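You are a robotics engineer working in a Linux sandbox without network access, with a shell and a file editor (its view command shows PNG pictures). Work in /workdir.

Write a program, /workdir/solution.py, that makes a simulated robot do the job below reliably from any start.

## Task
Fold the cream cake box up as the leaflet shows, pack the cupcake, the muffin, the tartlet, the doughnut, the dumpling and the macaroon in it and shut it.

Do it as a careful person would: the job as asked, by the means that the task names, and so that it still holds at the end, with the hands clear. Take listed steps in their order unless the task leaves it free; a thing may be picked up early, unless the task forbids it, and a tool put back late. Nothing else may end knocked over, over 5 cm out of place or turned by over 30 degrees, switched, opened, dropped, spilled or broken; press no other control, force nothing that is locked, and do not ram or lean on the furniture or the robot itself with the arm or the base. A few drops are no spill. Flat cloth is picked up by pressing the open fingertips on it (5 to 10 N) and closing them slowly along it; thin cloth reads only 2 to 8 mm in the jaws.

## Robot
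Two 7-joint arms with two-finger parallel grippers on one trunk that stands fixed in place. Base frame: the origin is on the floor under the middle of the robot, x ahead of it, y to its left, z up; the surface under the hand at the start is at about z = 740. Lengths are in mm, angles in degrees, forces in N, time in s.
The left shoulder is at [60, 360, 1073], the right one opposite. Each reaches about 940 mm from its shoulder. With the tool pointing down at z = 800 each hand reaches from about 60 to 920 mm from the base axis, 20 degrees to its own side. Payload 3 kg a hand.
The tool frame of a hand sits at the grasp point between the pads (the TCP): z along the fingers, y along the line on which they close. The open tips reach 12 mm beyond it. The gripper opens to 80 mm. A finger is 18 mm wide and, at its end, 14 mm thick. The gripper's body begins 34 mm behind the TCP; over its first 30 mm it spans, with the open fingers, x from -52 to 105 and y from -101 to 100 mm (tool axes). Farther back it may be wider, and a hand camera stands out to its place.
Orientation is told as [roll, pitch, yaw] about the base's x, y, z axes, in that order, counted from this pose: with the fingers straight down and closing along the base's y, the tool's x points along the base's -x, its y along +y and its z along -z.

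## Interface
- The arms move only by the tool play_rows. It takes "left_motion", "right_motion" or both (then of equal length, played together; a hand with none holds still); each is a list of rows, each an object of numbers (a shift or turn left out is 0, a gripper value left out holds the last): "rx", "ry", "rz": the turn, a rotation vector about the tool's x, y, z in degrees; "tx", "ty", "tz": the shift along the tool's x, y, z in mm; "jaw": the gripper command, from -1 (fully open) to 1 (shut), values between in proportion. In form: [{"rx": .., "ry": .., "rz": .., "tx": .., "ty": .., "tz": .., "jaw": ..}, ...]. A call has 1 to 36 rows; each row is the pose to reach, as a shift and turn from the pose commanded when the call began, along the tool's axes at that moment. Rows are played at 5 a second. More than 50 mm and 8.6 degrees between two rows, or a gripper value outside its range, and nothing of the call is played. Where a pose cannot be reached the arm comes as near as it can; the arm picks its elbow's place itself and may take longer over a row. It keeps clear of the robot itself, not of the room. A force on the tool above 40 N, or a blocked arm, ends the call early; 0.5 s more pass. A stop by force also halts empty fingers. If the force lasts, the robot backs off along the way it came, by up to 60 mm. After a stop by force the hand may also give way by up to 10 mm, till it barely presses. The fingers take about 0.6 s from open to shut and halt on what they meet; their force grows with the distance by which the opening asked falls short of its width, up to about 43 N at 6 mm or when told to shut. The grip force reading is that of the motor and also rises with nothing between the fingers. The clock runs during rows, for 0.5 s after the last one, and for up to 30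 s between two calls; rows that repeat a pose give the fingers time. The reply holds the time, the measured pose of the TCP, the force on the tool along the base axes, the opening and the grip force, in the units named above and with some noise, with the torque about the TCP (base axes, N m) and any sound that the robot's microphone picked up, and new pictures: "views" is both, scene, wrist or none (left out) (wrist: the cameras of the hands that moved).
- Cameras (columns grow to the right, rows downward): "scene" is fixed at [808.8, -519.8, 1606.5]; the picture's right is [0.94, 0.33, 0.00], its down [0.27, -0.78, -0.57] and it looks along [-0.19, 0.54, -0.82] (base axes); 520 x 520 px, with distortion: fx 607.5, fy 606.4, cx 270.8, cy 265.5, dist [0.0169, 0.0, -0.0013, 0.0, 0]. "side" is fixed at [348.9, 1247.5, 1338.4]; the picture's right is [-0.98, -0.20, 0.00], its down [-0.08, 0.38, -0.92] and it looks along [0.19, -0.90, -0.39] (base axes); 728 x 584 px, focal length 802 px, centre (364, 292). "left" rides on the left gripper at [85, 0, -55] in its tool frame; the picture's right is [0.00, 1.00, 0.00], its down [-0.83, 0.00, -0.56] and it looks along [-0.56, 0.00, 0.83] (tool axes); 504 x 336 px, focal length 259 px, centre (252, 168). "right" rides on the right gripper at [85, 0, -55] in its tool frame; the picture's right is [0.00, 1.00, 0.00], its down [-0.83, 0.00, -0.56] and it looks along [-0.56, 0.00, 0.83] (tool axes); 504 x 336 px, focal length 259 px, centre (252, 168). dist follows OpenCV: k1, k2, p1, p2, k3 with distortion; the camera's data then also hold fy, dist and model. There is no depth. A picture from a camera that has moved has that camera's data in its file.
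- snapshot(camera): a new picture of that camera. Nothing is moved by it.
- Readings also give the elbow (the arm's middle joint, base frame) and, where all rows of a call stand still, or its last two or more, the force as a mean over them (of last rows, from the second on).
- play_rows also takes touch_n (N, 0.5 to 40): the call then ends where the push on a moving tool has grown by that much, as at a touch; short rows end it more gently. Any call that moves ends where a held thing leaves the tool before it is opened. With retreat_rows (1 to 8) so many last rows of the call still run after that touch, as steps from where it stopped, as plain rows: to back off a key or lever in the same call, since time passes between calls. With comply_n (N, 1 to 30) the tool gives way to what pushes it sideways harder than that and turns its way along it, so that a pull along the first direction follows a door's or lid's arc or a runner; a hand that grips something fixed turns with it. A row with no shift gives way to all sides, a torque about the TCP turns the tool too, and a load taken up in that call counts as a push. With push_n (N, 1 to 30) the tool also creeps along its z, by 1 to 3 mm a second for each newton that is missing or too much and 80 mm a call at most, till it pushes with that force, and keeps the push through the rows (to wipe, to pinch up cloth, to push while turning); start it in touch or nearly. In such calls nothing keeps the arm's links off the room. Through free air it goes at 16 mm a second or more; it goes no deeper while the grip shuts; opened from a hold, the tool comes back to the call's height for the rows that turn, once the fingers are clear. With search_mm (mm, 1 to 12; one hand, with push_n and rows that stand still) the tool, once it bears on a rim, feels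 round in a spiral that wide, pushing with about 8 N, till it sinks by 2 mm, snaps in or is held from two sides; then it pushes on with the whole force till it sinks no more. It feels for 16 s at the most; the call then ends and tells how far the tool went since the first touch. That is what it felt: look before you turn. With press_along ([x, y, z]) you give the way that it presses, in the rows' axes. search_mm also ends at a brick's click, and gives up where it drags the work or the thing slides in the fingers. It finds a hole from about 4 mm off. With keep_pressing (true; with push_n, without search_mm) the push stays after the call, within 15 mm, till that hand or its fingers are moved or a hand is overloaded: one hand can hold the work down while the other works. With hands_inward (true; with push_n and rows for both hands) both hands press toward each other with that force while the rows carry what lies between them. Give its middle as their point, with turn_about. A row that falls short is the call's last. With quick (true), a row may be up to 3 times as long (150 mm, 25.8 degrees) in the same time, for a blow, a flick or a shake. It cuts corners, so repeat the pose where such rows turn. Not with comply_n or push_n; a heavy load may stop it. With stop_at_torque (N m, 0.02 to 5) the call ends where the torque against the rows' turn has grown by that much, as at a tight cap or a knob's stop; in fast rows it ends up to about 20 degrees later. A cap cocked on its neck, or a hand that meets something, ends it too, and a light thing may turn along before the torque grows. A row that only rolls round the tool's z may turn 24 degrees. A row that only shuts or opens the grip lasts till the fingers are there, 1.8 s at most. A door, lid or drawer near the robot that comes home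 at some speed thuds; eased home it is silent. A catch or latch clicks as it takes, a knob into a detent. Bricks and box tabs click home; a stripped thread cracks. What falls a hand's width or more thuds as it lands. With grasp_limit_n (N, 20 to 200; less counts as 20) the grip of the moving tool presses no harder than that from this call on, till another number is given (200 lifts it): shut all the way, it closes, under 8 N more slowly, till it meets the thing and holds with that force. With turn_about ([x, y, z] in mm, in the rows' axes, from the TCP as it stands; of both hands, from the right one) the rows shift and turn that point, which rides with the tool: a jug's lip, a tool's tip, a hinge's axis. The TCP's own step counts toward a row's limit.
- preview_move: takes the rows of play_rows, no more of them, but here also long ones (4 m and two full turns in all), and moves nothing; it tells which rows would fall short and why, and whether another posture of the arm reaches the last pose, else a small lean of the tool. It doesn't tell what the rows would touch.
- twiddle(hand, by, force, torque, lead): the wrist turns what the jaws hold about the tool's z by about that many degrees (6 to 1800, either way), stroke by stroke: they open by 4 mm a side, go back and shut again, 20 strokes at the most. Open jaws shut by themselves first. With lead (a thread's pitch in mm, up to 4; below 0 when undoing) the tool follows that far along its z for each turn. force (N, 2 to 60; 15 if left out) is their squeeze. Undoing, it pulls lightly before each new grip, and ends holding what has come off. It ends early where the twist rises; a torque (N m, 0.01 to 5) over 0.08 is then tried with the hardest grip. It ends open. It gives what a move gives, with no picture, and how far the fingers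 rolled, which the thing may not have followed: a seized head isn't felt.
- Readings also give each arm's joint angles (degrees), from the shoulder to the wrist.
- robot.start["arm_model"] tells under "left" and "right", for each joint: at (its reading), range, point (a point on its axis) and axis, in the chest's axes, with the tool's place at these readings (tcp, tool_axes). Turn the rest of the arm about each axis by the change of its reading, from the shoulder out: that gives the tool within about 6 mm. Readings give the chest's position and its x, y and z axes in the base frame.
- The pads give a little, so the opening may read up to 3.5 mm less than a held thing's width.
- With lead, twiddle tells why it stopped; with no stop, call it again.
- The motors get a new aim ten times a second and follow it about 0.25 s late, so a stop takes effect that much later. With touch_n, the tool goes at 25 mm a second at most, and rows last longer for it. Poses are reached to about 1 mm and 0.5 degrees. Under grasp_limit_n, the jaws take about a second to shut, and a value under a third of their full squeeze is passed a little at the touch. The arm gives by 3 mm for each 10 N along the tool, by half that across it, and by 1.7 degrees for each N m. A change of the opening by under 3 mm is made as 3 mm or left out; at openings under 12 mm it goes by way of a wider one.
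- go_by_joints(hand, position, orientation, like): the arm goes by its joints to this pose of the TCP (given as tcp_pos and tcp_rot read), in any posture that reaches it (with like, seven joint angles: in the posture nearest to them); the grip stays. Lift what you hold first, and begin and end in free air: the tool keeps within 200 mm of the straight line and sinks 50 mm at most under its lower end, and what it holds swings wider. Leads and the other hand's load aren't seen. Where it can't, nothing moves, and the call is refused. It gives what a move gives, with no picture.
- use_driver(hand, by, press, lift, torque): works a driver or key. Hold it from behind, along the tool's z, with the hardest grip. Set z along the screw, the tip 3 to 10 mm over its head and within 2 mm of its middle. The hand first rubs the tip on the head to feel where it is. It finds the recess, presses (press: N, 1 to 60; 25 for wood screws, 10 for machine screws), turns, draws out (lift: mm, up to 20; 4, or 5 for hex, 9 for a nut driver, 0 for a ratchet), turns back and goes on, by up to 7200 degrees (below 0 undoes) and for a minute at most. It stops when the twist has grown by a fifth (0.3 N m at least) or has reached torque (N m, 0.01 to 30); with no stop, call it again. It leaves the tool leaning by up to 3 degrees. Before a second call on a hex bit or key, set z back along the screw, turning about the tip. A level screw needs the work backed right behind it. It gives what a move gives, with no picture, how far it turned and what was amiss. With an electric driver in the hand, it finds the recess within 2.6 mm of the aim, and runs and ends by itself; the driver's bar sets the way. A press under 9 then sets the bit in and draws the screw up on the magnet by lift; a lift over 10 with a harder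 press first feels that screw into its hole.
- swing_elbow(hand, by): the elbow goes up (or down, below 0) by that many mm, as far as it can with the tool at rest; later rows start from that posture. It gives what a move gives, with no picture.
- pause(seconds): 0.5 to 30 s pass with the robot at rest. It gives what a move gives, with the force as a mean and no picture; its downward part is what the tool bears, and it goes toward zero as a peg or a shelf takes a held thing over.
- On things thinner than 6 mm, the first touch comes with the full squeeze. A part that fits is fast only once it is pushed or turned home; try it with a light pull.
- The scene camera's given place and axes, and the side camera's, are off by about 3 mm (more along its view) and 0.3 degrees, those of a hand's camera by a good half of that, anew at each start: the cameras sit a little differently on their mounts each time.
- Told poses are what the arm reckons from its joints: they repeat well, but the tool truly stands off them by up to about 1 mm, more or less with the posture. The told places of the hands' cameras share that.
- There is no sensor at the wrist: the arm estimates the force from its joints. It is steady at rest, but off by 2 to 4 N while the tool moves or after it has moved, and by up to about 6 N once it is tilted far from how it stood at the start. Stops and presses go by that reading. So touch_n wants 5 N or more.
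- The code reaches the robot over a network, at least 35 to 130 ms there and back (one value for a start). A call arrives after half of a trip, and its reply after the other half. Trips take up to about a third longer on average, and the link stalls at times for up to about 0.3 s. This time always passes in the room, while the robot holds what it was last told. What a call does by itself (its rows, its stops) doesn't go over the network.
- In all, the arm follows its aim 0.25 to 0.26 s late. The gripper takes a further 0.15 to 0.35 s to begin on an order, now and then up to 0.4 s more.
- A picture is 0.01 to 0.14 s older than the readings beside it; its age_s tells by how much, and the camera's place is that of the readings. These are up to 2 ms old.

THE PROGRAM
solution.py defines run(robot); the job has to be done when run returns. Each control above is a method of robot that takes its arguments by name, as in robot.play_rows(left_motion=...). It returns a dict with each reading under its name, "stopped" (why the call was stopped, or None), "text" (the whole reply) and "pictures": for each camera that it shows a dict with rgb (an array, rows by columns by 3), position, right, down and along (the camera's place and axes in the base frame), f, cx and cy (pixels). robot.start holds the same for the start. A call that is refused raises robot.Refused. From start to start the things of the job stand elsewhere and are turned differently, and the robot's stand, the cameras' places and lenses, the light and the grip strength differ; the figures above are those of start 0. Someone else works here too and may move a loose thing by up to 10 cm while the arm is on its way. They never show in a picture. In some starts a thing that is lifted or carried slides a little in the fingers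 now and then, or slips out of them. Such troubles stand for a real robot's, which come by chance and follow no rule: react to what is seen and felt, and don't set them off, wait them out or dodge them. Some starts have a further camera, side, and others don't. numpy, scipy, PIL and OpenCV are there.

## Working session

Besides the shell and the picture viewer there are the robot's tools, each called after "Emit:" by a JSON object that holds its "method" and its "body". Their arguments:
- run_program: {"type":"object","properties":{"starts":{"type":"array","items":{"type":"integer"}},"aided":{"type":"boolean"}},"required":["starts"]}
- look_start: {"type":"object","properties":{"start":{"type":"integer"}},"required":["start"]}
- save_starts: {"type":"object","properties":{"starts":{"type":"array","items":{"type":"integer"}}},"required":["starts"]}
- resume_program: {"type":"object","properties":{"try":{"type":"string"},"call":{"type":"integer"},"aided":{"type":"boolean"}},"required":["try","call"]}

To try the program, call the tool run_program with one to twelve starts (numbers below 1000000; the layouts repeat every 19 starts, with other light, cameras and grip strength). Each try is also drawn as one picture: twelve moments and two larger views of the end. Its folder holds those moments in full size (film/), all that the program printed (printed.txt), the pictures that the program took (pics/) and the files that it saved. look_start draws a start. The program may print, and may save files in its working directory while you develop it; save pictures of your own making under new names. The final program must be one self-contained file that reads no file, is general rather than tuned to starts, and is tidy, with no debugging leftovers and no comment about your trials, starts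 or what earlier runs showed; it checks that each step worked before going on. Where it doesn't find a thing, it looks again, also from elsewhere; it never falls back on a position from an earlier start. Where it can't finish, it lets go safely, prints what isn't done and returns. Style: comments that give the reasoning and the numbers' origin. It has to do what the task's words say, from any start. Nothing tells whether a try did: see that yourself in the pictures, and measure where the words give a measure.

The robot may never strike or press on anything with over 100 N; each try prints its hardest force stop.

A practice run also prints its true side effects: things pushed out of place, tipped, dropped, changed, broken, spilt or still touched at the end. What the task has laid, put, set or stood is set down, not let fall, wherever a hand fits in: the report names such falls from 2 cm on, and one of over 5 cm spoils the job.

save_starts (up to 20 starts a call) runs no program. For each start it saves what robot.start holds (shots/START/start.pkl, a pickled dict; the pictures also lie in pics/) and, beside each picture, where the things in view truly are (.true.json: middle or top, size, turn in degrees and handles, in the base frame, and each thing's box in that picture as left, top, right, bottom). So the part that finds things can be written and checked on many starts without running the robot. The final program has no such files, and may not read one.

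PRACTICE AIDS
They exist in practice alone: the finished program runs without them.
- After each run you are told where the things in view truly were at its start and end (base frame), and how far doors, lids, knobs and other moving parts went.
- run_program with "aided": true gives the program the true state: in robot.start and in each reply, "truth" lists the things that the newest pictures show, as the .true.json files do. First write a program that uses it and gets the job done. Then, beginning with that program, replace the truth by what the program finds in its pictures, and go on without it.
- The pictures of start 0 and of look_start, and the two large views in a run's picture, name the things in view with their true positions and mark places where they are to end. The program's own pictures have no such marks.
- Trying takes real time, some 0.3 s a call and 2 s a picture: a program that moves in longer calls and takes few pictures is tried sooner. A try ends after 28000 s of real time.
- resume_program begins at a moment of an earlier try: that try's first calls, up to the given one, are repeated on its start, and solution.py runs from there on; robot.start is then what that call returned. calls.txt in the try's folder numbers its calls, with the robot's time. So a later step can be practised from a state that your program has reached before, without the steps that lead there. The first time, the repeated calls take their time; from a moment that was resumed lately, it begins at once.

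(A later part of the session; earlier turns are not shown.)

View /workdir/dev/a.png

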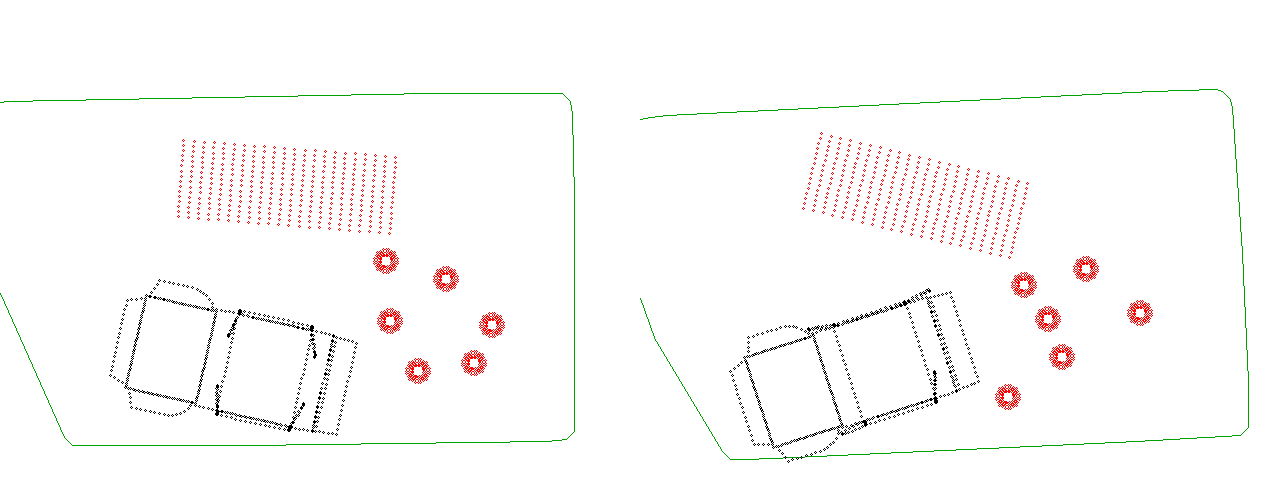

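```bash
cd /workdir && wc -l src/*.py && cat src/a_head.py src/b_box.py src/c_arm.py
```

```text
   62 src/a_head.py
   98 src/b_box.py
  244 src/c_arm.py
  273 src/d_sight.py
  156 src/e_plan.py
  117 src/f_look.py
  448 src/g_fold.py
  130 src/h_pack.py
   99 src/i_shut.py
   67 src/j_job.py
   14 src/z_run.py
 1708 total
"""Fold the cake box, pack the six pastries and shut the lid."""
import heapq
import re
from collections import namedtuple
from contextlib import suppress
from functools import lru_cache
from itertools import islice, permutations, product

import cv2
import numpy as np
from scipy import ndimage, signal
from scipy.spatial import KDTree
from scipy.spatial.transform import Rotation

HANDS = ('left', 'right')
OTHER = {'left': 'right', 'right': 'left'}
UP = np.array([0.0, 0.0, 1.0])
DOWNWARD = np.diag([-1.0, 1.0, -1.0])      # the tool's axes at roll, pitch and yaw 0
TABLE = 740.0

Pose = namedtuple('Pose', 'p R w')         # TCP, tool axes as columns, opening of the jaws


class Setback(Exception):
    """A step has gone wrong; it can be tried again after a fresh look."""


class Dropped(Setback):
    """The hand does not hold what it should."""


class Unfinished(Exception):
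    """A step has failed too often."""


def unit(v):
    v = np.asarray(v, float)
    return v / max(np.linalg.norm(v), 1e-12)


def cos_sin(degrees):
    return np.cos(np.radians(degrees)), np.sin(np.radians(degrees))


def bearing(v):
    return np.degrees(np.arctan2(v[1], v[0]))


def wrap(degrees):
    return (degrees + 180) % 360 - 180


def turn(axis, degrees):
    x, y, z = unit(axis)
    c, s = cos_sin(degrees)
    K = np.array([[0, -z, y], [z, 0, -x], [-y, x, 0]])
    return np.eye(3) + s * K + (1 - c) * K @ K


def shifted(pose, by):
    return pose._replace(p=pose.p + by)


# ---------------------------------------------------------------------------- the box
# Box frame: the origin is on the table under the middle of the floor, v points to the lid,
# u to the right side (away from the robot), z up. The cut is measured off the flat blank.
CARD = 2.8
Panel = namedtuple('Panel', 'parent hinge out length outline')


def make_panels():
    panels = {}

    def add(name, parent, hinge, out, length, outline):
        panels[name] = Panel(parent, np.r_[hinge, CARD / 2], np.r_[out, 0.0], length, np.array(outline, float))

    def across(half):
        return half + [(-u, v) for u, v in reversed(half)]

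    add('floor', None, (0, 0), (0, 1), 0, across([(99, -76.5), (99, 76.5)]))
    add('front wall', 'floor', (0, -76.5), (0, -1), 43.1, across([(99, -119.6), (99, -76.5)]))
    add('wall top', 'front wall', (0, -119.6), (0, -1), 6.7, across([(96, -126.3), (96, -119.6)]))
    add('inner wall', 'wall top', (0, -126.3), (0, -1), 41.3, across([(93.5, -167.6), (96, -126.3)]))
    add('back wall', 'floor', (0, 76.5), (0, 1), 43.2, across([(99, 76.5), (99, 119.7)]))
    add('lid', 'back wall', (0, 119.7), (0, 1), 143.8, across([(94.4, 119.7), (94.4, 263.5)]))
    add('lid flap', 'lid', (0, 263.5), (0, 1), 35.5, across([(89, 263.5), (77, 299)]))
    for side, s in (('left', -1), ('right', 1)):
        def mirror(outline):
            return [(s * u, v) for u, v in outline][::s]
        add(side + ' side', 'floor', (s * 99, 0), (s, 0), 43,
            mirror([(99, -74.5), (142, -74.5), (142, 74.5), (99, 74.5)]))
        add(side + ' front ear', side + ' side', (s * 120, -73.3), (0, -1), 56.1,
            mirror([(101, -73.3), (101, -129.4), (129, -129.4), (140, -110), (140, -73.3)]))
        add(side + ' back ear', side + ' side', (s * 120, 73.3), (0, 1), 51.7,
            mirror([(101, 73.3), (140, 73.3), (140, 104), (129.5, 125), (101, 125)]))
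        add(side + ' lid wing', 'lid', (s * 94.4, 205), (s, 0), 35.4,
            mirror([(94.4, 126), (108, 131.5), (121, 146), (129.8, 167), (129.8, 244), (94.4, 257)]))
    return panels


PANELS = make_panels()
FRONT = ('front wall', 'wall top', 'inner wall')
LOCKED = (90, 85, 95)                      # these creases' angles with the tabs in their slots
TRAY = {**dict(zip(FRONT, LOCKED)), 'left side': 89, 'right side': 89, 'left front ear': 90, 'right front ear': 90}
TABS = [np.array([(38, -167.6), (40, -170.7), (68, -170.7), (70, -167.6)]) * [s, 1] for s in (-1, 1)]    # on the inner wall


def along_outline(outline, spacing):
    """Points at about that spacing round a closed outline."""
    return np.vstack([np.linspace(a, b, int(np.linalg.norm(b - a) / spacing) + 1, endpoint=False)
                      for a, b in zip(outline, np.roll(outline, -1, 0))])


class Box:
    """Where the box lies and how far each crease is folded."""

    def __init__(self, x, y, yaw, angles=None):
        self.origin = np.array([x, y, TABLE])
        self.yaw = yaw
        self.axes = turn(UP, yaw)
        self.angles = dict(angles or dict.fromkeys(PANELS, 0.0))

    def bent(self, angles):
        return Box(*self.origin[:2], self.yaw, {**self.angles, **angles})

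    def slope(self):
        """How far the lid has come round in all; 180 is shut."""
        return self.angles['back wall'] + self.angles['lid']

    def point(self, u, v, z=0.0):
        return self.origin + self.axes @ [u, v, z]

    def heading(self, degrees):
        return self.axes @ [*cos_sin(degrees), 0]

    def local(self, p):
        return (p - self.origin) @ self.axes

    def frame(self, name):
        """Turn and shift that take a panel from the flat blank to the base frame."""
        panel = PANELS[name]
        if panel.parent is None:
            return self.axes, self.origin
        R, t = self.frame(panel.parent)
        fold = turn([panel.out[1], -panel.out[0], 0], self.angles[name])
        return R @ fold, t + R @ (panel.hinge - fold @ panel.hinge)

    def crease(self, name):
        """A crease's middle, the way in which its panel points when flat, and the way in which it folds."""
        panel = PANELS[name]
        R, t = self.frame(panel.parent)
        return R @ panel.hinge + t, R @ panel.out, R[:, 2]

    def place(self, name, flat, z=CARD / 2):
        R, t = self.frame(name)
        return np.c_[flat, np.full(len(flat), z)] @ R.T + t

    def rim(self, spacing=10):
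        return np.vstack([self.place(name, along_outline(panel.outline, spacing)) for name, panel in PANELS.items()])


# ---------------------------------------------------------------------------- hands and arms
TIP = 12.0             # the fingertips' end along the tool's z
HALF_FINGER = 8.75     # half a finger's width
FINGER = 14.0          # a fingertip's thickness
# The hand as boxes (x, y and z from-to in tool axes): body, plug, camera with its arm, wrist.
BODY = [(-31, 31, -45, 45, -105, -34), (-26, 26, -80, 80, -105, -34), (-20, 20, -102, 102, -110, -34),
        (-52, -28, -22, 22, -77, -42), (72, 110, -16, 16, -80, -47), (30, 75, -7, 7, -95, -65),
        (-44, 44, -44, 44, -230, -105), (-45, 0, 40, 80, -150, -105), (-12, 12, -84, -44, -126, -105)]
# The whole arm as spheres: on the hand (x, y, z, radius), on the forearm, which bulges to one
# side (back from the wrist, sideways, radius), and two at the elbow.
HAND_BALLS = np.array([(0, y, -72, 42) for y in (-72, -25, 25, 72)] + [(90, 0, -63, 28), (0, -45, -10, 28), (0, 45, -10, 28)]
                      + [(0, 0, z, 47) for z in (-140, -175, -210, -245)])
FOREARM_BALLS = np.array([(0, -9, 52), (0, 35, 52), (0, 82, 50), (50, 95, 34), (95, 88, 32), (140, 80, 32),
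                          (180, 50, 44), (220, 0, 56), (275, 0, 56), (330, 0, 56)])
RADII = np.r_[HAND_BALLS[:, 3], FOREARM_BALLS[:, 2], 62, 62]


def hand_boxes(opening, fingers=True):
    """Middles and half sizes of the boxes that make up a hand."""
    boxes = list(BODY)
    for a, b, top, end in ((0, FINGER, -7, TIP), (5, 22, -21, -7), (11, 26, -41, -21)) if fingers else ():
        a, b = a + opening / 2, b + opening / 2
        boxes += [(-9, 9, a, b, top, end), (-9, 9, -b, -a, top, end)]
    boxes = np.array(boxes, float).reshape(-1, 3, 2)
    return boxes.mean(2), np.diff(boxes)[..., 0] / 2


@lru_cache(None)
def hand_skin(opening):
    points = []
    for middle, half in zip(*hand_boxes(opening)):
        grid = np.stack(np.meshgrid(*[np.linspace(-1, 1, int(h / 9) + 2) for h in half]), -1).reshape(-1, 3)
        points.append(middle + grid[(abs(grid) == 1).any(1)] * half)
    return np.vstack(points)


def hand_points(pose):
    return hand_skin(round(pose.w)) @ pose.R.T + pose.p


def hand_gap(pose, points, fingers=True):
    """Least distance from a hand to some points; 60 stands for anything more."""
    local = (points - pose.p) @ pose.R
    local = local[(abs(local - [30, 0, -110]) < [142, 162, 182]).all(1)]
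    if not len(local):
        return 60.0
    middle, half = hand_boxes(pose.w, fingers)
    d = abs(local[:, None] - middle) - half
    return min(60.0, (np.linalg.norm(np.maximum(d, 0), axis=2) + np.minimum(d.max(2), 0)).min())


def lean_and_yaw(R):
    """An orientation as a yaw followed by a lean (a level rotation vector)."""
    axis = np.array([R[1, 2], -R[0, 2], 0])
    lean = unit(axis) * np.arctan2(np.linalg.norm(axis), -R[2, 2])
    return lean, bearing((R[1, 1] - R[0, 0], -R[1, 0] - R[0, 1]))


class Arm:
    """One arm's kinematics after robot.start['arm_model'], for many poses at once."""

    def __init__(self, start, hand):
        model = start['arm_model'][hand]
        axes, origin = np.array(start['chest axes']).T, np.array(start['chest position'])
        self.at, self.range = np.radians(model['at']), np.radians(model['range'])
        self.points = np.array(model['point']) @ axes.T + origin
        self.axes = np.array([unit(axes @ a) for a in model['axis']])
        self.tool = Pose(axes @ model['tcp'] + origin, axes @ np.array(model['tool_axes']).T, 80)
        self.shoulder = self.points[0]

    def forward(self, q):
        R, t = np.tile(np.eye(3), (len(q), 1, 1)), np.zeros((len(q), 3))
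        points, axes = [], []
        for i, (point, axis) in enumerate(zip(self.points, self.axes)):
            points.append(R @ point + t)
            axes.append(R @ axis)
            R = R @ Rotation.from_rotvec(np.outer(q[:, i] - self.at[i], axis)).as_matrix()
            t = points[-1] - R @ point
        return R @ self.tool.p + t, R @ self.tool.R, np.stack(points, 1), np.stack(axes, 1)

    def easy_yaw(self, p):
        """The yaw at which the last joint stands in the middle of its range."""
        return bearing(p - self.shoulder) + np.sign(self.axes[6, 2]) * np.degrees(self.range[6].mean())

    def twist(self, pose):
        return wrap(lean_and_yaw(pose.R)[1] - self.easy_yaw(pose.p))

    def yaw(self, pose):
        """A pose's yaw, counted the way round that the last joint can go."""
        return self.easy_yaw(pose.p) + self.twist(pose)

    def carried(self, pose, p):
        """The pose taken to another place without turning the last joint."""
        return Pose(p, turn(UP, bearing(p - self.shoulder) - bearing(pose.p - self.shoulder)) @ pose.R, pose.w)

    def solve(self, poses, joints):
        """For each pose: whether it is in reach with 4 degrees to spare, and the arm's spheres there."""
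        p, R = np.array([pose.p for pose in poses]), np.array([pose.R for pose in poses])
        q = np.tile(np.radians(joints), (len(p), 1))
        tcp, tool, _, _ = self.forward(q[:1])
        now = Pose(tcp[0], tool[0], 0)
        swing = np.radians(bearing((p - self.shoulder).T) - bearing(now.p - self.shoulder))
        q[:, 0] += np.sign(self.axes[0, 2]) * swing
        q[:, 6] += np.sign(self.axes[6, 2]) * (np.radians(np.array([self.yaw(x) for x in poses]) - self.yaw(now)) - swing)
        low, high = (self.range + np.radians([4, -4])).T
        low[3] = np.radians(36)            # the arm is stretched out at 27 degrees
        free = np.ones_like(q)             # a joint at its limit leaves the work to the others
        for _ in range(30):
            tcp, tool, points, axes = self.forward(q)
            error = np.c_[(p - tcp) / 300, Rotation.from_matrix(R @ tool.transpose(0, 2, 1)).as_rotvec()]
            size = np.linalg.norm(error, axis=1)
            J = np.concatenate([np.cross(axes, tcp[:, None] - points) / 300, axes], 2) * free[..., None]
            error *= np.minimum(1, 0.3 / (size + 1e-9))[:, None]
            step = J @ np.linalg.solve(J.transpose(0, 2, 1) @ J + 2e-3 * np.eye(6), error[..., None])
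            q = np.clip(q + free * step[..., 0], low, high)
            free = np.where((q > low) & (q < high), 1, 0.15)
        wrist, elbow = points[:, 5], points[:, 3]
        back = axes[:, 4] * np.sign((axes[:, 4] * (elbow - wrist)).sum(1))[:, None]
        spheres = ([tcp + tool @ ball[:3] for ball in HAND_BALLS]
                   + [wrist + a * back - b * axes[:, 5] for a, b, _ in FOREARM_BALLS]
                   + [elbow + k * axes[:, 3] for k in (-50, 50)])
        return size < 0.003, np.stack(spheres, 1)

    def give(self, p, force):
        """How far past its true place the tool must be aimed to exert this force (mm per N, as felt)."""
        R = turn(UP, bearing(p - self.shoulder))
        return R @ np.array([[0.3, 0, 0.17], [0, 0.55, 0], [0.17, 0, 0.5]]) @ R.T @ force


def arm_gap(a, b):
    """Least distance between two arms' spheres; leading axes are kept."""
    d = np.linalg.norm(a[..., :, None, :] - b[..., None, :, :], axis=-1)
    d[..., :9, :9] = np.inf                # hand against hand is left to the finer boxes
    return (d - RADII[:, None] - RADII).min((-1, -2))


def told(base, poses):
    """Poses as the robot wants them: shifts and turns from a base pose, in its axes."""
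    rows, last = [], np.zeros(3)
    for pose in poses:
        spin = Rotation.from_matrix(base.R.T @ pose.R).as_rotvec(degrees=True)
        last = min((spin, spin - 360 * unit(spin)), key=lambda r: np.linalg.norm(r - last))
        values = np.r_[(pose.p - base.p) @ base.R, last, np.clip(1 - pose.w / 40, -1, 1)]
        rows.append(dict(zip(('tx', 'ty', 'tz', 'rx', 'ry', 'rz', 'jaw'), values.tolist())))
    return rows


class Motion:
    """Plays poses given in the base frame and keeps track of what is commanded."""

    def __init__(self, robot):
        self.robot = robot
        self.reply = robot.start
        self.clicks = 0
        self.arms = {hand: Arm(robot.start, hand) for hand in HANDS}
        self.aim = {hand: self.pose(hand) for hand in HANDS}

    def pose(self, hand):
        R = Rotation.from_euler('xyz', self.reply[hand + '_tcp_rot'], degrees=True).as_matrix() @ DOWNWARD
        return Pose(np.array(self.reply[hand + '_tcp_pos'], float), R, self.reply[hand + '_grip_width'])

    def force(self, hand):
        return np.array(self.reply[hand + '_wrist_force'], float)

    def solve(self, hand, poses):
        return self.arms[hand].solve(poses, self.reply[hand + '_joint angles'])

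    def rows(self, hand, way, step=45, start=None, degrees=7):
        """Cuts a way into rows of at most so many mm and degrees."""
        arm, rows, a = self.arms[hand], [], start or self.aim[hand]
        for b in way:
            leans = np.array([lean_and_yaw(x.R)[0] for x in (a, b)])
            yaws = np.array([arm.yaw(a), arm.yaw(b)])
            angle = np.hypot(np.degrees(np.linalg.norm(leans[1] - leans[0])), yaws[1] - yaws[0])
            n = int(np.ceil(max(np.linalg.norm(b.p - a.p) / step, angle / degrees, 1) - 1e-6))
            for k in np.arange(1, n + 1) / n:
                mix = np.array([1 - k, k])
                R = Rotation.from_rotvec(mix @ leans).as_matrix() @ turn(UP, mix @ yaws) @ DOWNWARD
                rows.append(Pose(a.p + k * (b.p - a.p), R, b.w))
            a = b
        return rows

    def braked(self, hand, rows):
        """Adds rows so that the fingertips slow down to 10 mm/s as they near the table: a blow grows with speed."""
        eased = [self.aim[hand]]
        for pose in rows:
            while True:
                high, low = (hand_points(x)[:, 2].min() - TABLE for x in (eased[-1], pose))
                parts = (high - low) / max(2.05, (high - 6) / 2.5)
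                if parts <= 1:
                    break
                eased.append(Pose(eased[-1].p + (pose.p - eased[-1].p) / (parts + 0.05), pose.R, pose.w))
            eased.append(pose)
        return eased[1:]

    def play(self, ways, step=45, **options):
        """Takes one hand or both along their ways. A stop, or a row that falls short, is a setback."""
        rows = {hand: self.braked(hand, self.rows(hand, way, step)) for hand, way in ways.items()}
        count, first = max(map(len, rows.values())), 0
        rows = {hand: poses + [poses[-1]] * (count - len(poses)) for hand, poses in rows.items()}
        while first < count:
            motion = {hand + '_motion': told(self.aim[hand], poses[first:first + 36]) for hand, poses in rows.items()}
            reply = self.robot.play_rows(**motion, **options)
            ended = re.search(r'stopped in row (\d+)', reply['text'])
            first = min(count, first + (max(1, int(ended[1])) if ended else 36))
            self.aim.update({hand: poses[first - 1] for hand, poses in rows.items()})
            self.take(reply, rows)

    def rehearse(self, legs):
        """Asks the robot whether its arms could make these moves, one after the other."""
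        states = [dict(self.aim)]
        for hand, way in legs:
            states += [{**states[-1], hand: pose} for pose in self.rows(hand, way, 500, states[-1][hand], 80)]
        motion = {hand + '_motion': told(self.aim[hand], [state[hand] for state in states[1:37]]) for hand, _ in legs}
        try:
            return 'short' not in self.robot.preview_move(**motion)['text']
        except self.robot.Refused:
            return False

    def reckon_anew(self, hand):
        """An unloaded hand stands within about a millimetre and half a degree of what is commanded."""
        aim, pose = self.aim[hand], self.pose(hand)
        if np.linalg.norm(pose.p - aim.p) > 1.7 or abs(pose.R - aim.R).max() > 0.015:
            self.aim[hand] = pose._replace(w=aim.w)

    def take(self, reply, moved=()):
        self.reply = reply
        self.clicks += reply['text'].count('click')
        trouble = reply['stopped'] or ('a pose was out of reach' if 'out of reach' in reply['text'] else '')
        if trouble:
            # The robot now holds the poses that it got to; an overload also lets the other hand go slack.
            for hand in HANDS:
                if hand in moved or np.linalg.norm(self.force(hand)) < 14:
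                    self.reckon_anew(hand)
            # A light grip is often taken for a lost one; the pictures tell whether it is.
            if 'left the tool' not in trouble:
                raise Setback(trouble)

    def move(self, hand, way, step=45, **options):
        self.play({hand: way}, step, **options)

    def wait(self, seconds):
        self.take(self.robot.pause(seconds=seconds))
```

```bash
cd /workdir && cat src/d_sight.py
```

```text
# ---------------------------------------------------------------------------- seeing
# Everything is found by its silhouette against the green table. A shape is a list of convex
# parts, each given by its corners; a placing is x, y and yaw.
PASTRIES = 6
CUP = 23.0             # radius of the pastries' paper cups at their rim
CUP_HEIGHT = 22.0
# How far a camera may sit from where it is said to: mm and degrees, in its own axes.
MOUNT_SPREAD = {True: [1.7, 1.7, 2.5, 0.17, 0.17, 0.17], False: [3, 3, 6, 0.3, 0.3, 0.3]}


def circle(radius, z, count=24):
    c, s = cos_sin(np.arange(count) * 360 / count)
    return np.c_[radius * c, radius * s, np.full(count, z)]


def placed(points, x, y, yaw=0.0):
    return points @ turn(UP, yaw).T + [x, y, TABLE]


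def grid(*axes):
    return np.stack(np.meshgrid(*axes, indexing='ij'), -1).reshape(-1, len(axes)).astype(float)


def board(rise, across):
    """Points on the leaflet, which leans back from the middle of its foot."""
    rise, across = grid(rise, across).T
    return np.c_[rise * 153, across * 212.5, rise * 265]


def box_shape(box):
    parts = [(name, panel.outline) for name, panel in PANELS.items()] + [('inner wall', tab) for tab in TABS]
    return [box.place(name, np.vstack([outline, outline]), np.repeat([0, CARD], len(outline))) for name, outline in parts]


def pastry_shape(x, y):
    return [placed(np.vstack([circle(17.5, 0), circle(CUP, CUP_HEIGHT), circle(12, 27)]), x, y)]


class View:
    """A picture with its camera, and which of its pixels show the table."""

    def __init__(self, name, picture, mount):
        self.name, self.picture, self.mount = name, picture, mount
        self.axes = np.array([picture[k] for k in ('right', 'down', 'along')], float)
        self.rgb = cv2.GaussianBlur(np.asarray(picture['rgb'], np.float32), (0, 0), 0.7) + 2
        red, green, blue = np.moveaxis(self.rgb, 2, 0)
        # Each camera has its own colour cast, so the table's tint is taken from the picture. On the
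        # log scale of green over red, white things lie 0.25 below it and the table's shadows 0.08.
        tint, warmth = np.log(green / red), np.log(green / blue)
        likely = (tint + warmth > 0.36) & (tint > 0.05) & (green > 25)
        usual = [np.median(x[likely]) if likely.mean() > 0.02 else 0.2 for x in (tint, warmth)]
        table = (tint > usual[0] - 0.12) & (abs(warmth - usual[1]) < 0.35) & (green > 18)
        self.table = cv2.medianBlur(table.astype(np.uint8), 3).astype(np.float32)
        # About 0 on card in any light, and linear in a blend of colours, so blur doesn't shift its steps.
        self.greenness = green - np.exp(usual[0] - 0.28) * red

    def project(self, points, mount=None):
        """Pixels of points in the base frame; those behind the lens get NaN."""
        mount = self.mount if mount is None else mount
        d = ((points - self.picture['position']) @ self.axes.T - mount[:3]) @ turn(mount[3:], np.linalg.norm(mount[3:]))
        depth = np.where(d[..., 2] > 15, d[..., 2], np.nan)
        x, y = d[..., 0] / depth, d[..., 1] / depth
        if self.picture.get('dist') is not None:
            k1, k2, p1, p2, k3 = self.picture['dist']
            r = np.minimum(x * x + y * y, 1)
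            grow = 1 + r * (k1 + r * (k2 + r * k3)) + 2 * (p1 * y + p2 * x)
            x, y = x * grow + p2 * r, y * grow + p1 * r
        f = self.picture['f']
        return np.stack([f * x + self.picture['cx'], (self.picture.get('fy') or f) * y + self.picture['cy']], -1) - 0.5

    def read(self, image, pixels, outside=np.nan):
        rows, columns = np.nan_to_num([pixels[..., 1], pixels[..., 0]], nan=-9)
        return ndimage.map_coordinates(image, [rows, columns], order=1, cval=outside)

    def silhouette(self, shape, pixels):
        """Points round a shape, as mixes of two corners each and as pixels, and a step outward from each
        of them. That step is a pixel, or 0.75 mm for what is close to the lens."""
        cover, edges = np.zeros(self.table.shape, np.float32), [np.zeros((0, 2), int)]
        for part in np.split(np.arange(len(pixels)), np.cumsum([len(part) for part in shape])[:-1]):
            if np.isfinite(pixels[part]).all():
                hull = part[cv2.convexHull(pixels[part].astype(np.float32), returnPoints=False).ravel()]
                cv2.fillConvexPoly(cover, np.round(8 * pixels[hull]).astype(np.int32), 1, shift=3)
                edges.append(np.c_[hull, np.roll(hull, -1)])
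        edges = np.vstack(edges)
        along = pixels[edges[:, 1]] - pixels[edges[:, 0]]
        lengths = np.linalg.norm(along, axis=1)
        ends = np.cumsum(lengths)
        way = np.arange(1, lengths.sum(), 3.0)
        i = np.searchsorted(ends, way)
        mix = np.zeros((len(i), len(pixels)))
        share = (ends[i] - way) / lengths[i]
        mix[np.arange(len(i))[:, None], edges[i]] = np.c_[share, 1 - share]
        distance = np.linalg.norm(mix @ np.vstack(shape) - self.picture['position'], axis=1)
        outward = along[i, ::-1] * [1, -1] * (np.maximum(1, 0.75 * self.picture['f'] / distance) / lengths[i])[:, None]
        points = mix @ np.nan_to_num(pixels)
        free = self.read(cover, points + 2.5 * outward) < 0.1
        return mix[free], points[free], outward[free]

    def edges(self, points, outward, reach):
        """How far from each point a thing gives way to the table; NaN if it doesn't within that reach."""
        steps = np.arange(-reach - 2, reach + 2.1, 0.5)
        table = self.read(self.table, points[:, None] + steps[:, None] * outward[:, None])
        found = (table[:, :-8] < 0.3) & (table[:, 3:-5] < 0.5) & (table[:, 4:-4] >= 0.5) & (table[:, 8:] > 0.7)
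        nearest = steps[4:-4][np.argmin(np.where(found, abs(steps[4:-4]), 99), axis=1)]
        steps = nearest[:, None] + np.arange(-2.5, 2, 0.5)
        slope = np.diff(self.read(self.greenness, points[:, None] + steps[..., None] * outward[:, None]))
        weight = np.maximum(slope, 0.01) ** 2
        return np.where(found.any(1), (weight * (steps[:, 1:] - 0.25)).sum(1) / weight.sum(1), np.nan)

    def verdict(self, shape, reach=2):
        """At how many points of a shape's silhouette there is an edge, and at how many there is bare table."""
        _, points, outward = self.silhouette(shape, self.project(np.vstack(shape)))
        near = np.nan_to_num(1 - (self.edges(points, outward, reach) / (reach + 1)) ** 2)
        return np.array([near.sum(), (self.read(self.table, points - reach * outward) > 0.5).sum()])


def agreement(views, shape, reach=2):
    return sum(view.verdict(shape, reach) for view in views) @ [1, -1]


def borne_out(views, shape, reach=4):
    edges, bare = sum(view.verdict(shape, reach) for view in views)
    return bare <= 0.15 * edges


def fit(views, shape_of, start, spread, reaches=(10, 7, 4, 3, 3), mounts=False):
    """Adjusts the numbers that make a shape, each known to about `spread`, till its silhouette lies on the
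    pictures' edges. With `mounts` the cameras' seats are adjusted too."""
    cameras = {view.name: view.mount for view in views} if mounts else {}
    count = len(start)
    spread = np.concatenate([spread] + [MOUNT_SPREAD[name in HANDS] for name in cameras])
    x = np.concatenate([start, *cameras.values()])
    start = np.r_[start, np.zeros(6 * len(cameras))]
    shape = shape_of(x[:count])

    def pixels_of(x):
        corners, seats = np.vstack(shape_of(x[:count])), dict(zip(cameras, x[count:].reshape(-1, 6)))
        return np.array([view.project(corners, seats.get(view.name)) for view in views])

    for reach in reaches:
        pixels = pixels_of(x)
        slopes = np.nan_to_num(np.stack([pixels_of(x + 0.01 * step) - pixels for step in np.eye(len(x))], -1) / 0.01)
        A, b = [np.diag(1 / spread)], [(start - x) / spread]
        for view, corners, slope in zip(views, pixels, slopes):
            mix, points, outward = view.silhouette(shape, corners)
            off = view.edges(points, outward, reach)
            # Neighbouring points err alike, so each counts little; far ones may be some other thing's edge.
            weight = np.nan_to_num(0.7 / np.sqrt(1 + (3 * off / reach) ** 2))
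            A.append(np.einsum('nk,nkp,n->np', outward, np.tensordot(mix, slope, 1), weight / (outward ** 2).sum(1)))
            b.append(np.nan_to_num(off) * weight)
        x = x + np.linalg.lstsq(np.vstack(A), np.concatenate(b), rcond=None)[0]
    for mount, seat in zip(cameras.values(), x[count:].reshape(-1, 6)):
        mount[:] = seat
    return x[:count]


def search(views, inside, outside, around, span, strictness=1):
    """The placing near `around` that puts the inside points off the table's green and the outside ones on it."""
    points = np.vstack([inside, outside])
    sign = np.r_[np.full(len(inside), -strictness / len(inside)), np.full(len(outside), 1 / len(outside))]
    step = np.array([20.0, 20.0, 8.0])
    for _ in range(3):
        xs, ys, yaws = (middle + s * np.arange(-np.ceil(w / s), np.ceil(w / s) + 1) for middle, w, s in zip(around, span, step))
        shifts = grid(xs, ys, [0])[:, None]
        scores = sum(np.array([view.read(soft, view.project(placed(points, 0, 0, yaw) + shifts), 0) @ sign for yaw in yaws])
                     for view in views for soft in [cv2.GaussianBlur(view.table, (0, 0), step[0] / 5)])
        k, i = np.unravel_index(np.argmax(scores), scores.shape)
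        around, span, step = np.r_[shifts[i, 0, :2], yaws[k]], 1.5 * step, step / 2.5
    return around


def search_box(views, box, span):
    home = Box(0, 0, 0, box.angles)
    inside, outside, footprint = [], [], []
    for name, panel in PANELS.items():
        rim = along_outline(panel.outline, 40)
        outward = np.sign(rim - panel.outline.mean(0))
        inside.append(home.place(name, rim - 5 * outward))
        outside.append(home.place(name, rim + 9 * outward))
        footprint.append(home.place(name, panel.outline)[:, :2].astype(np.float32))
    outside = [p for p in np.vstack(outside) if all(cv2.pointPolygonTest(f, tuple(p[:2]), True) < -4 for f in footprint)]
    placing = search(views, np.vstack(inside) - home.origin, outside - home.origin, [*box.origin[:2], box.yaw], span)
    return Box(*placing, box.angles)


def fit_box(views, box, creases=(), **options):
    def box_of(x):
        return Box(*x[:3], {**box.angles, **dict(zip(creases, x[3:]))})

    start = np.r_[box.origin[:2], box.yaw, [box.angles[name] for name in creases]]
    return box_of(fit(views, lambda x: box_shape(box_of(x)), start, np.r_[6, 6, 3, [10] * len(creases)], **options))


def ear_angle(views, box, name):
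    """A folded ear has card behind it, but its cut edge shows as a thin dark line."""
    outline = PANELS[name].outline
    rim = along_outline(outline, 3)
    rim = rim[(abs(rim[:, 0]) > abs(outline[:, 0]).min() + 4) & (abs(rim[:, 1]) > abs(outline[:, 1]).min() + 12)]
    angles = np.arange(24, 106, 1.5)       # outside this range lie the edges of its neighbours
    points = np.array([box.bent({name: angle}).place(name, rim) for angle in angles])
    score = 0
    for view in views:
        light = np.log(view.rgb[..., 1])
        lines = cv2.morphologyEx(light, cv2.MORPH_BLACKHAT, np.ones((5, 5), np.uint8))
        score = score + np.minimum(view.read(lines, view.project(points), 0), 0.15).mean(1)
    return angles[np.argmax(ndimage.gaussian_filter1d(score, 1.5))]


def find_leaflet(views, box):
    face = board(np.linspace(0.04, 0.96, 5), np.linspace(-0.95, 0.95, 9))
    around = np.vstack([grid([-10], np.linspace(-200, 200, 12), [0]), grid([0, 30, 60], [-222, 222], [0])])
    placing = search(views, face, around, [*box.origin[:2] + [250, 0], 0], (200, 400, 48), 4)
    return fit(views, lambda x: [placed(board([0, 1], [-1, 1]), *x)], placing, [10, 10, 4])


def plan_view(view, z):
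    """Where a picture shows table, drawn as a plan at that height, on the points of PLAN."""
    return view.read(view.table, view.project(PLAN + UP * (TABLE + z)), 0)


PLAN_STEP = 4
PLAN = grid(np.arange(150, 1150, PLAN_STEP), np.arange(-700, 900, PLAN_STEP), [0]).reshape(250, 400, 3)


def find_table(views):
    """The outline of the table top, as far as it is seen."""
    seen = np.max([ndimage.binary_opening(plan_view(view, 0) > 0.5, iterations=4) for view in views], 0)
    labels = ndimage.label(ndimage.binary_dilation(seen, iterations=8))[0] * seen
    top = PLAN[labels == 1 + np.argmax(np.bincount(labels.ravel(), minlength=2)[1:])]
    return cv2.convexHull(top[:, :2].astype(np.float32))[:, 0]


def find_pastries(views, taken, known):
    """Round things of a cup's size with table all round them, the surest first, away from the points `taken`
    by other things. Those `known` from before stay on the list unless a camera sees that they are gone."""
    radius = np.hypot(*(np.mgrid[-8:9, -8:9] * PLAN_STEP))
    disc, ring = (mask / mask.sum() for mask in (radius <= CUP - 5, (radius >= CUP + 3) & (radius <= CUP + 9)))
    votes = []
    for view in views:
        # A camera that sees bare table there speaks against it; one whose sight is barred says nothing.
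        table = plan_view(view, CUP_HEIGHT)
        votes.append(np.maximum(cv2.filter2D(table, -1, ring) - 0.25, 0) - 3 * cv2.filter2D(table, -1, disc))
    votes += [0.55 * np.exp(-(np.linalg.norm(PLAN[..., :2] - p, axis=2) / 10) ** 2) for p in known]
    score, found = np.sum(votes, 0), []
    while score.max() > 0.4 and len(found) < PASTRIES:
        p = PLAN[np.unravel_index(np.argmax(score), score.shape)]
        if np.linalg.norm((taken - p)[:, :2], axis=1).min() > CUP - 5:
            found.append(p[:2])
        score[np.linalg.norm(PLAN - p, axis=2) < 1.7 * CUP] = 0
    return found


def find_boxed(views, box, share=0.45):
    """The pastries in the box: on a plan of it, the edges of colour run round in a circle at a cup's rim."""
    plan = grid(np.arange(-110, 111), np.arange(-90, 91), [CARD + CUP_HEIGHT]).reshape(221, 181, 3) @ box.axes.T + box.origin
    spokes = grid(np.arange(-24, 25), np.arange(-24, 25)).reshape(49, 49, 2) @ [1, 1j]
    ring, scores = (abs(abs(spokes) - 21) < 2) * np.exp(-2j * np.angle(spokes)), []
    for view in views:
        colour = np.log([view.read(channel, view.project(plan)) for channel in np.moveaxis(view.rgb, 2, 0)])
        along_u, along_v = np.nan_to_num(np.gradient(ndimage.gaussian_filter(colour, (0, 1, 1)), axis=(1, 2)))
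        run = ((along_u + 1j * along_v) ** 2).sum(0)       # squared, a step up and a step down count alike
        scores.append(signal.fftconvolve(run / (abs(run) + 0.001), ring / abs(ring).sum(), 'same').real)
    score, found = (np.mean(scores, 0) + np.max(scores, 0)) / 2, []
    while score.max() > share:             # creases and shadows make up less than a third of a circle
        found.append(plan[np.unravel_index(np.argmax(score), score.shape)][:2])
        score[np.linalg.norm(plan[..., :2] - found[-1], axis=2) < 1.7 * CUP] = 0
    return found[:PASTRIES]


def empty_handed(view, pose):
    """Whether a hand's camera sees bare table between the pads."""
    return view.read(view.table, view.project(pose.p + circle(10, 0)), 0).mean() > 0.6
```

```bash
cd /workdir && cat src/e_plan.py src/f_look.py
```

```text
# ---------------------------------------------------------------------------- keeping clear
Option = namedtuple('Option', 'hand poses cost how')    # one way to do a stroke; it begins at poses[0]
ARM_ROOM = 10          # the elbows' places are foreseen only roughly
HAND_ROOM = 14
THING_ROOM = 6
HOVER = 62             # fingertips this high pass over the walls


def upright(yaw, pitch=0):
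    """The tool with level jaws; a pitch above 0 raises its camera."""
    return turn(UP, yaw) @ DOWNWARD @ turn([0, 1, 0], pitch)


def tip_at(point, R, opening, across=0.0):
    """The pose that puts the lowest edge of the fingertips at a point, `across` from their middle."""
    x = -HALF_FINGER * np.sign(np.round(R[2, 0], 2))
    return Pose(point - R @ [x, across, TIP], R, opening)


def at_height(pose, z):
    return shifted(pose, UP * (z - pose.p[2]))


def crossing(a, b):
    """A cost for hands that pass over to each other's side, where they bar each other's way."""
    left, right = (a, b) if a.hand == 'left' else (b, a)
    return (max(0, right.poses[0].p[1] - left.poses[0].p[1] + 20) / 35) ** 2


def roomy(gaps, wanted):
    """Whether a way keeps its distance, or at least comes no nearer than its ends are."""
    return min(gaps) >= min(wanted, gaps[0] - 2, gaps[-1] - 2)


class Planner(Motion):
    """Chooses among poses, and finds ways to them, so that nothing is touched but the work."""

    def __init__(self, robot):
        super().__init__(robot)
        self.box = None
        self.things = np.zeros((0, 3))      # points on whatever else stands on the table

    def standing(self, boxes=None, spacing=10):
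        rim = np.vstack([box.rim(spacing) for box in boxes or [self.box]])
        return rim[rim[:, 2] > TABLE + 7]

    def effort(self, hand, pose):
        arm = self.arms[hand]
        return abs(arm.yaw(pose) - arm.yaw(self.aim[hand])) / 200 + np.linalg.norm(pose.p - self.aim[hand].p) / 600

    def in_reach(self, options):
        """The options that are in reach, and their arms' spheres."""
        kept, spheres = [], []
        for hand in HANDS:
            own = [x for x in options if x.hand == hand and abs(self.arms[hand].twist(x.poses[0])) < 157]
            if own:
                ok, arm = self.solve(hand, [pose for option in own for pose in option.poses])
                ok = ok.reshape(len(own), -1).all(1)
                kept += [option._replace(cost=option.cost + self.effort(hand, option.poses[0]))
                         for option, good in zip(own, ok) if good]
                spheres += list(arm.reshape(len(own), -1, *arm.shape[1:])[ok])
        return kept, spheres

    def clear_of_things(self, options, walls):
        kept = []
        for option in options:
            gap = min(hand_gap(pose, self.things) for pose in option.poses)
            if gap > THING_ROOM and min(hand_gap(pose, walls, False) for pose in option.poses) > 1:
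                kept.append(option._replace(cost=option.cost + max(0, 20 - gap) / 5))
        return kept

    def pairs(self, strokes, holds, pair_cost, boxes):
        """Yields strokes and holds, the cheapest first, that get along while the card takes the shapes in `boxes`."""
        walls, rim = self.standing(boxes), boxes[0].rim()
        fixed = rim[(rim[:, 2] > TABLE + 7) & (np.linalg.norm(boxes[-1].rim() - rim, axis=1) < 1)]
        strokes, stroke_arms = self.in_reach(self.clear_of_things(strokes, fixed))
        holds, hold_arms = self.in_reach([hold for hold in holds if any(x.hand != hold.hand for x in strokes)])
        ranked = [(stroke.cost + hold.cost + cost, False, i, j)
                  for (i, stroke), (j, hold) in product(enumerate(strokes), enumerate(holds))
                  if hold.hand != stroke.hand and (cost := pair_cost(stroke, hold) + crossing(stroke, hold)) < 10]
        heapq.heapify(ranked)
        skins = {}
        while ranked:
            cost, checked, i, j = heapq.heappop(ranked)
            if checked:
                yield strokes[i], holds[j]
                continue
            if j not in skins:
                pose = holds[j].poses[0]
                free = (all(hand_gap(shifted(pose, UP * z), walls) > 3 for z in (4, 15, 30, 45))
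                        and hand_gap(pose, self.things) > HAND_ROOM)
                skins[j] = hand_points(pose) if free else None
            if skins[j] is None:
                continue
            arms = arm_gap(stroke_arms[i], hold_arms[j][:1]).min()
            hands = min(hand_gap(pose, skins[j]) for pose in strokes[i].poses) if arms > ARM_ROOM else 0
            if hands > HAND_ROOM:
                heapq.heappush(ranked, (cost + max(0, 60 - arms) / 12 + max(0, 30 - hands) / 8, True, i, j))

    def route(self, hand, start, goal, other, pinch):
        """Rows from pose to pose past the other hand: over the walls, and if need be round the arm's own side."""
        arm, home = self.arms[hand], self.home(hand, start).p
        other_arm, skin = self.solve(OTHER[hand], [other])[1], hand_points(other)
        things = np.vstack([self.things, self.standing()])
        # After a stroke it isn't known yet how high the card stands, so a hand that is to go up does so first.
        wanted = 60 * (goal.p[2] > TABLE + 200)
        for side, rise in sorted(product((0, 0.3, 0.6, 1), (0, 60, 150, 260)), key=lambda k: 400 * k[0] + abs(k[1] - wanted)):
            a, b = (at_height(x, max(x.p[2], TABLE + HOVER + TIP + rise)) for x in (start, goal))
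            way = [a] + [arm.carried(x, x.p + side * (home - x.p) * [1, 1, 0]) for x in (a, b)] + [b, goal]
            way = [x for x, before in zip(way, [start] + way)
                   if not (np.allclose(x.p, before.p) and np.allclose(x.R, before.R))]
            way = [x._replace(w=start.w) if x is a else x for x in way] or [goal]
            poses = [start] + self.rows(hand, way, 18, start)
            ok, spheres = self.solve(hand, poses)
            if ((~ok[np.argmax(ok):]).sum() < 2 + pinch and roomy(arm_gap(spheres, other_arm), ARM_ROOM - pinch)
                    and roomy([hand_gap(pose, skin) for pose in poses], HAND_ROOM + 8 - pinch)
                    and roomy([hand_gap(pose, things) for pose in poses], THING_ROOM + 6 - pinch)):
                return way
        return None

    def home(self, hand, like):
        """A place to wait, ahead of the arm's own shoulder and higher than the open lid."""
        arm = self.arms[hand]
        level = like._replace(R=upright(arm.yaw(like) - 0.15 * arm.twist(like)))
        return arm.carried(level, np.array([arm.shoulder[0] + 370, 1.15 * arm.shoulder[1], TABLE + 280]))

    def legs(self, goals, keep=(), pinch=0):
        """Moves, one hand at a time, to the goals; a hand that is not to keep still may step aside first.
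        To get out of a tight spot, the margins are cut by `pinch` mm."""
        free = [hand for hand in HANDS if hand not in keep]
        for aside, order in product([()] + [(hand,) for hand in free] + list(permutations(free, 2)), permutations(goals)):
            at, legs = {hand: self.pose(hand) if hand in keep else self.aim[hand] for hand in HANDS}, []
            for hand, goal in ([(hand, self.home(hand, goals.get(hand, at[hand]))) for hand in aside]
                               + [(hand, goals[hand]) for hand in order]):
                way = self.route(hand, at[hand], goal, at[OTHER[hand]], pinch)
                if way is None:
                    break
                at[hand] = goal
                legs.append((hand, way))
            else:
                if self.rehearse(legs):
                    return legs
        return None

    def follow(self, legs):
        """The arms lag and cut corners, so they dwell after rising and before coming down."""
        for hand, way in legs:
            top = way[-2] if len(way) > 1 else self.aim[hand]
            self.move(hand, way[:-1][:1] + way[:-1] + [top] * 2 + self.rows(hand, way[-1:], 22, top))

    def travel(self, hand, goal, keep=()):
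        legs = self.legs({hand: goal}, keep) or self.legs({hand: goal}, keep, 9)
        if legs is None:
            raise Setback(f'there is no free way for the {hand} hand')
        self.follow(legs)

# ---------------------------------------------------------------------------- keeping track
CAMERAS = ('scene',) + HANDS               # the side camera isn't always there


class Watcher(Planner):
    """Looks where everything is and how far the creases are folded."""

    def __init__(self, robot):
        super().__init__(robot)
        self.mounts = {name: np.zeros(6) for name in CAMERAS}
        self.table = None
        self.leaflet = np.zeros((0, 3))
        self.loose = []                     # pastries on the table
        self.boxed = []                     # pastries in the box
        self.guesses = []                   # what the last stroke may have made of the creases
        self.holder = None

    def views(self, *names):
        return [View(name, self.robot.snapshot(camera=name)['pictures'][name], self.mounts[name]) for name in names]

    def let_go(self):
        if self.holder:
            hand, self.holder = self.holder.hand, None
            here = self.pose(hand)._replace(w=self.aim[hand].w)
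            self.move(hand, [here, shifted(here, 8 * UP)], 4)

    def look_from(self, goals):
        legs = self.legs(goals) or self.legs(goals, pinch=9) or self.legs(goals, pinch=20)
        if legs is None:
            raise Setback('the hands bar each other')
        self.follow(legs)
        self.wait(0.5)
        for hand in goals:
            self.reckon_anew(hand)
        return self.views('scene', *goals)

    def look_out(self):
        """Both hands draw back over the ends of the box and look along it, so that no camera's sight is barred."""
        self.let_go()
        middle = self.box.point(0, 30, 300 if self.box.angles['back wall'] > 30 else 235)
        return self.look_from({'left': Pose(middle + [0, 200, 0], upright(-90), 80),
                               'right': Pose(middle + [0, -230, 0], upright(90), 80)})

    def look_round(self, reach):
        """Pictures from high up, `reach` mm ahead of the shoulders, that take in the whole table."""
        homes = {hand: self.home(hand, self.aim[hand]).p for hand in HANDS}
        return self.look_from({hand: Pose(np.array([self.arms[hand].shoulder[0] + reach, 0.7 * p[1], TABLE + 330]), upright(0), 80)
                               for hand, p in homes.items()})

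    def survey(self):
        """Finds everything. The flat blank also serves as a target that shows how the cameras sit."""
        def blank_in(views):
            # From afar, the blank's two ends look much alike.
            both = [fit_box(views, search_box(views, Box(570, 100, yaw), (280, 400, 88))) for yaw in (0, 180)]
            return max(both, key=lambda box: agreement(views, box_shape(box), 4))

        views = [View(name, self.robot.start['pictures'][name], self.mounts[name]) for name in CAMERAS]
        self.box = blank_in(views)
        self.note_leaflet(views)
        views = views[1:] + self.look_round(300)[1:] + self.look_out()
        self.box = fit_box(views, blank_in(views), mounts=True)
        if not borne_out(views, box_shape(self.box)):
            raise Setback('the blank is not to be seen')
        self.note_leaflet(views)
        self.table = find_table(views)
        self.note_pastries(views)

    def note_leaflet(self, views):
        self.things = self.leaflet = placed(board(np.linspace(0, 1, 16), np.linspace(-1, 1, 22)), *find_leaflet(views, self.box))

    def note_pastries(self, views):
        card = [self.box.place(name, k * along_outline(panel.outline, 10) + (1 - k) * panel.outline.mean(0))
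                for name, panel in PANELS.items() for k in (1, 0.7, 0.4, 0.1)]
        self.loose = find_pastries(views, np.vstack(card + [self.leaflet]), self.loose)[:PASTRIES - len(self.boxed)]
        self.avoid(self.loose + self.boxed)

    def avoid(self, pastries):
        self.things = np.vstack([self.leaflet] + [pastry_shape(*p)[0] for p in pastries])

    def look(self):
        """Brings all that is known up to date after a stroke."""
        def shape_at(box):
            best = max((box.bent(guess) for guess in self.guesses + [{}]), key=lambda b: agreement(views, box_shape(b), 6))
            return fit_box(views, best, [name for name, angle in best.angles.items()
                                         if name in moved and ('ear' not in name or angle < 25)])

        moved = {name for guess in self.guesses for name in guess}
        moved |= {PANELS[name].parent for name in moved if 'ear' in name}
        views = self.look_out()
        afresh = fit_box(views, search_box(views, self.box, (160, 160, 48)))
        box = max((shape_at(shape_at(x)) for x in (self.box, afresh)), key=lambda x: agreement(views, box_shape(x), 3))
        if not borne_out(views, box_shape(box)):
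            raise Setback('the box is not to be made out')
        ears = {name: ear_angle(views[1:], box, name) for name in moved if 'ear' in name and box.angles[name] >= 25}
        self.box = box.bent(ears)
        if box.angles['front wall'] > 80:
            # The wall would spring back to less if its tabs weren't in their slots.
            self.box = self.box.bent(TRAY)
            if box.slope() < 60 or len(self.boxed) < PASTRIES:
                self.boxed = find_boxed(views[1:], box)
        self.guesses = []
        self.note_pastries(views)

    def search_table(self):
        self.note_pastries(self.look_round(300) + self.look_round(480)[1:])

    def confirm(self, *hands):
        """A last, close look before a hand sets to work, in case the box has been moved meanwhile."""
        views = self.views('scene', *hands)
        box = fit_box(views, self.box)
        shift = np.linalg.norm(box.rim() - self.box.rim(), axis=1).max()
        if shift > 12 or not borne_out(views, box_shape(box), 7):
            raise Setback('the box has been moved')
        if shift > 6:                       # less may be due to the arms, which hide much of it
            self.box = box
        return views
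```

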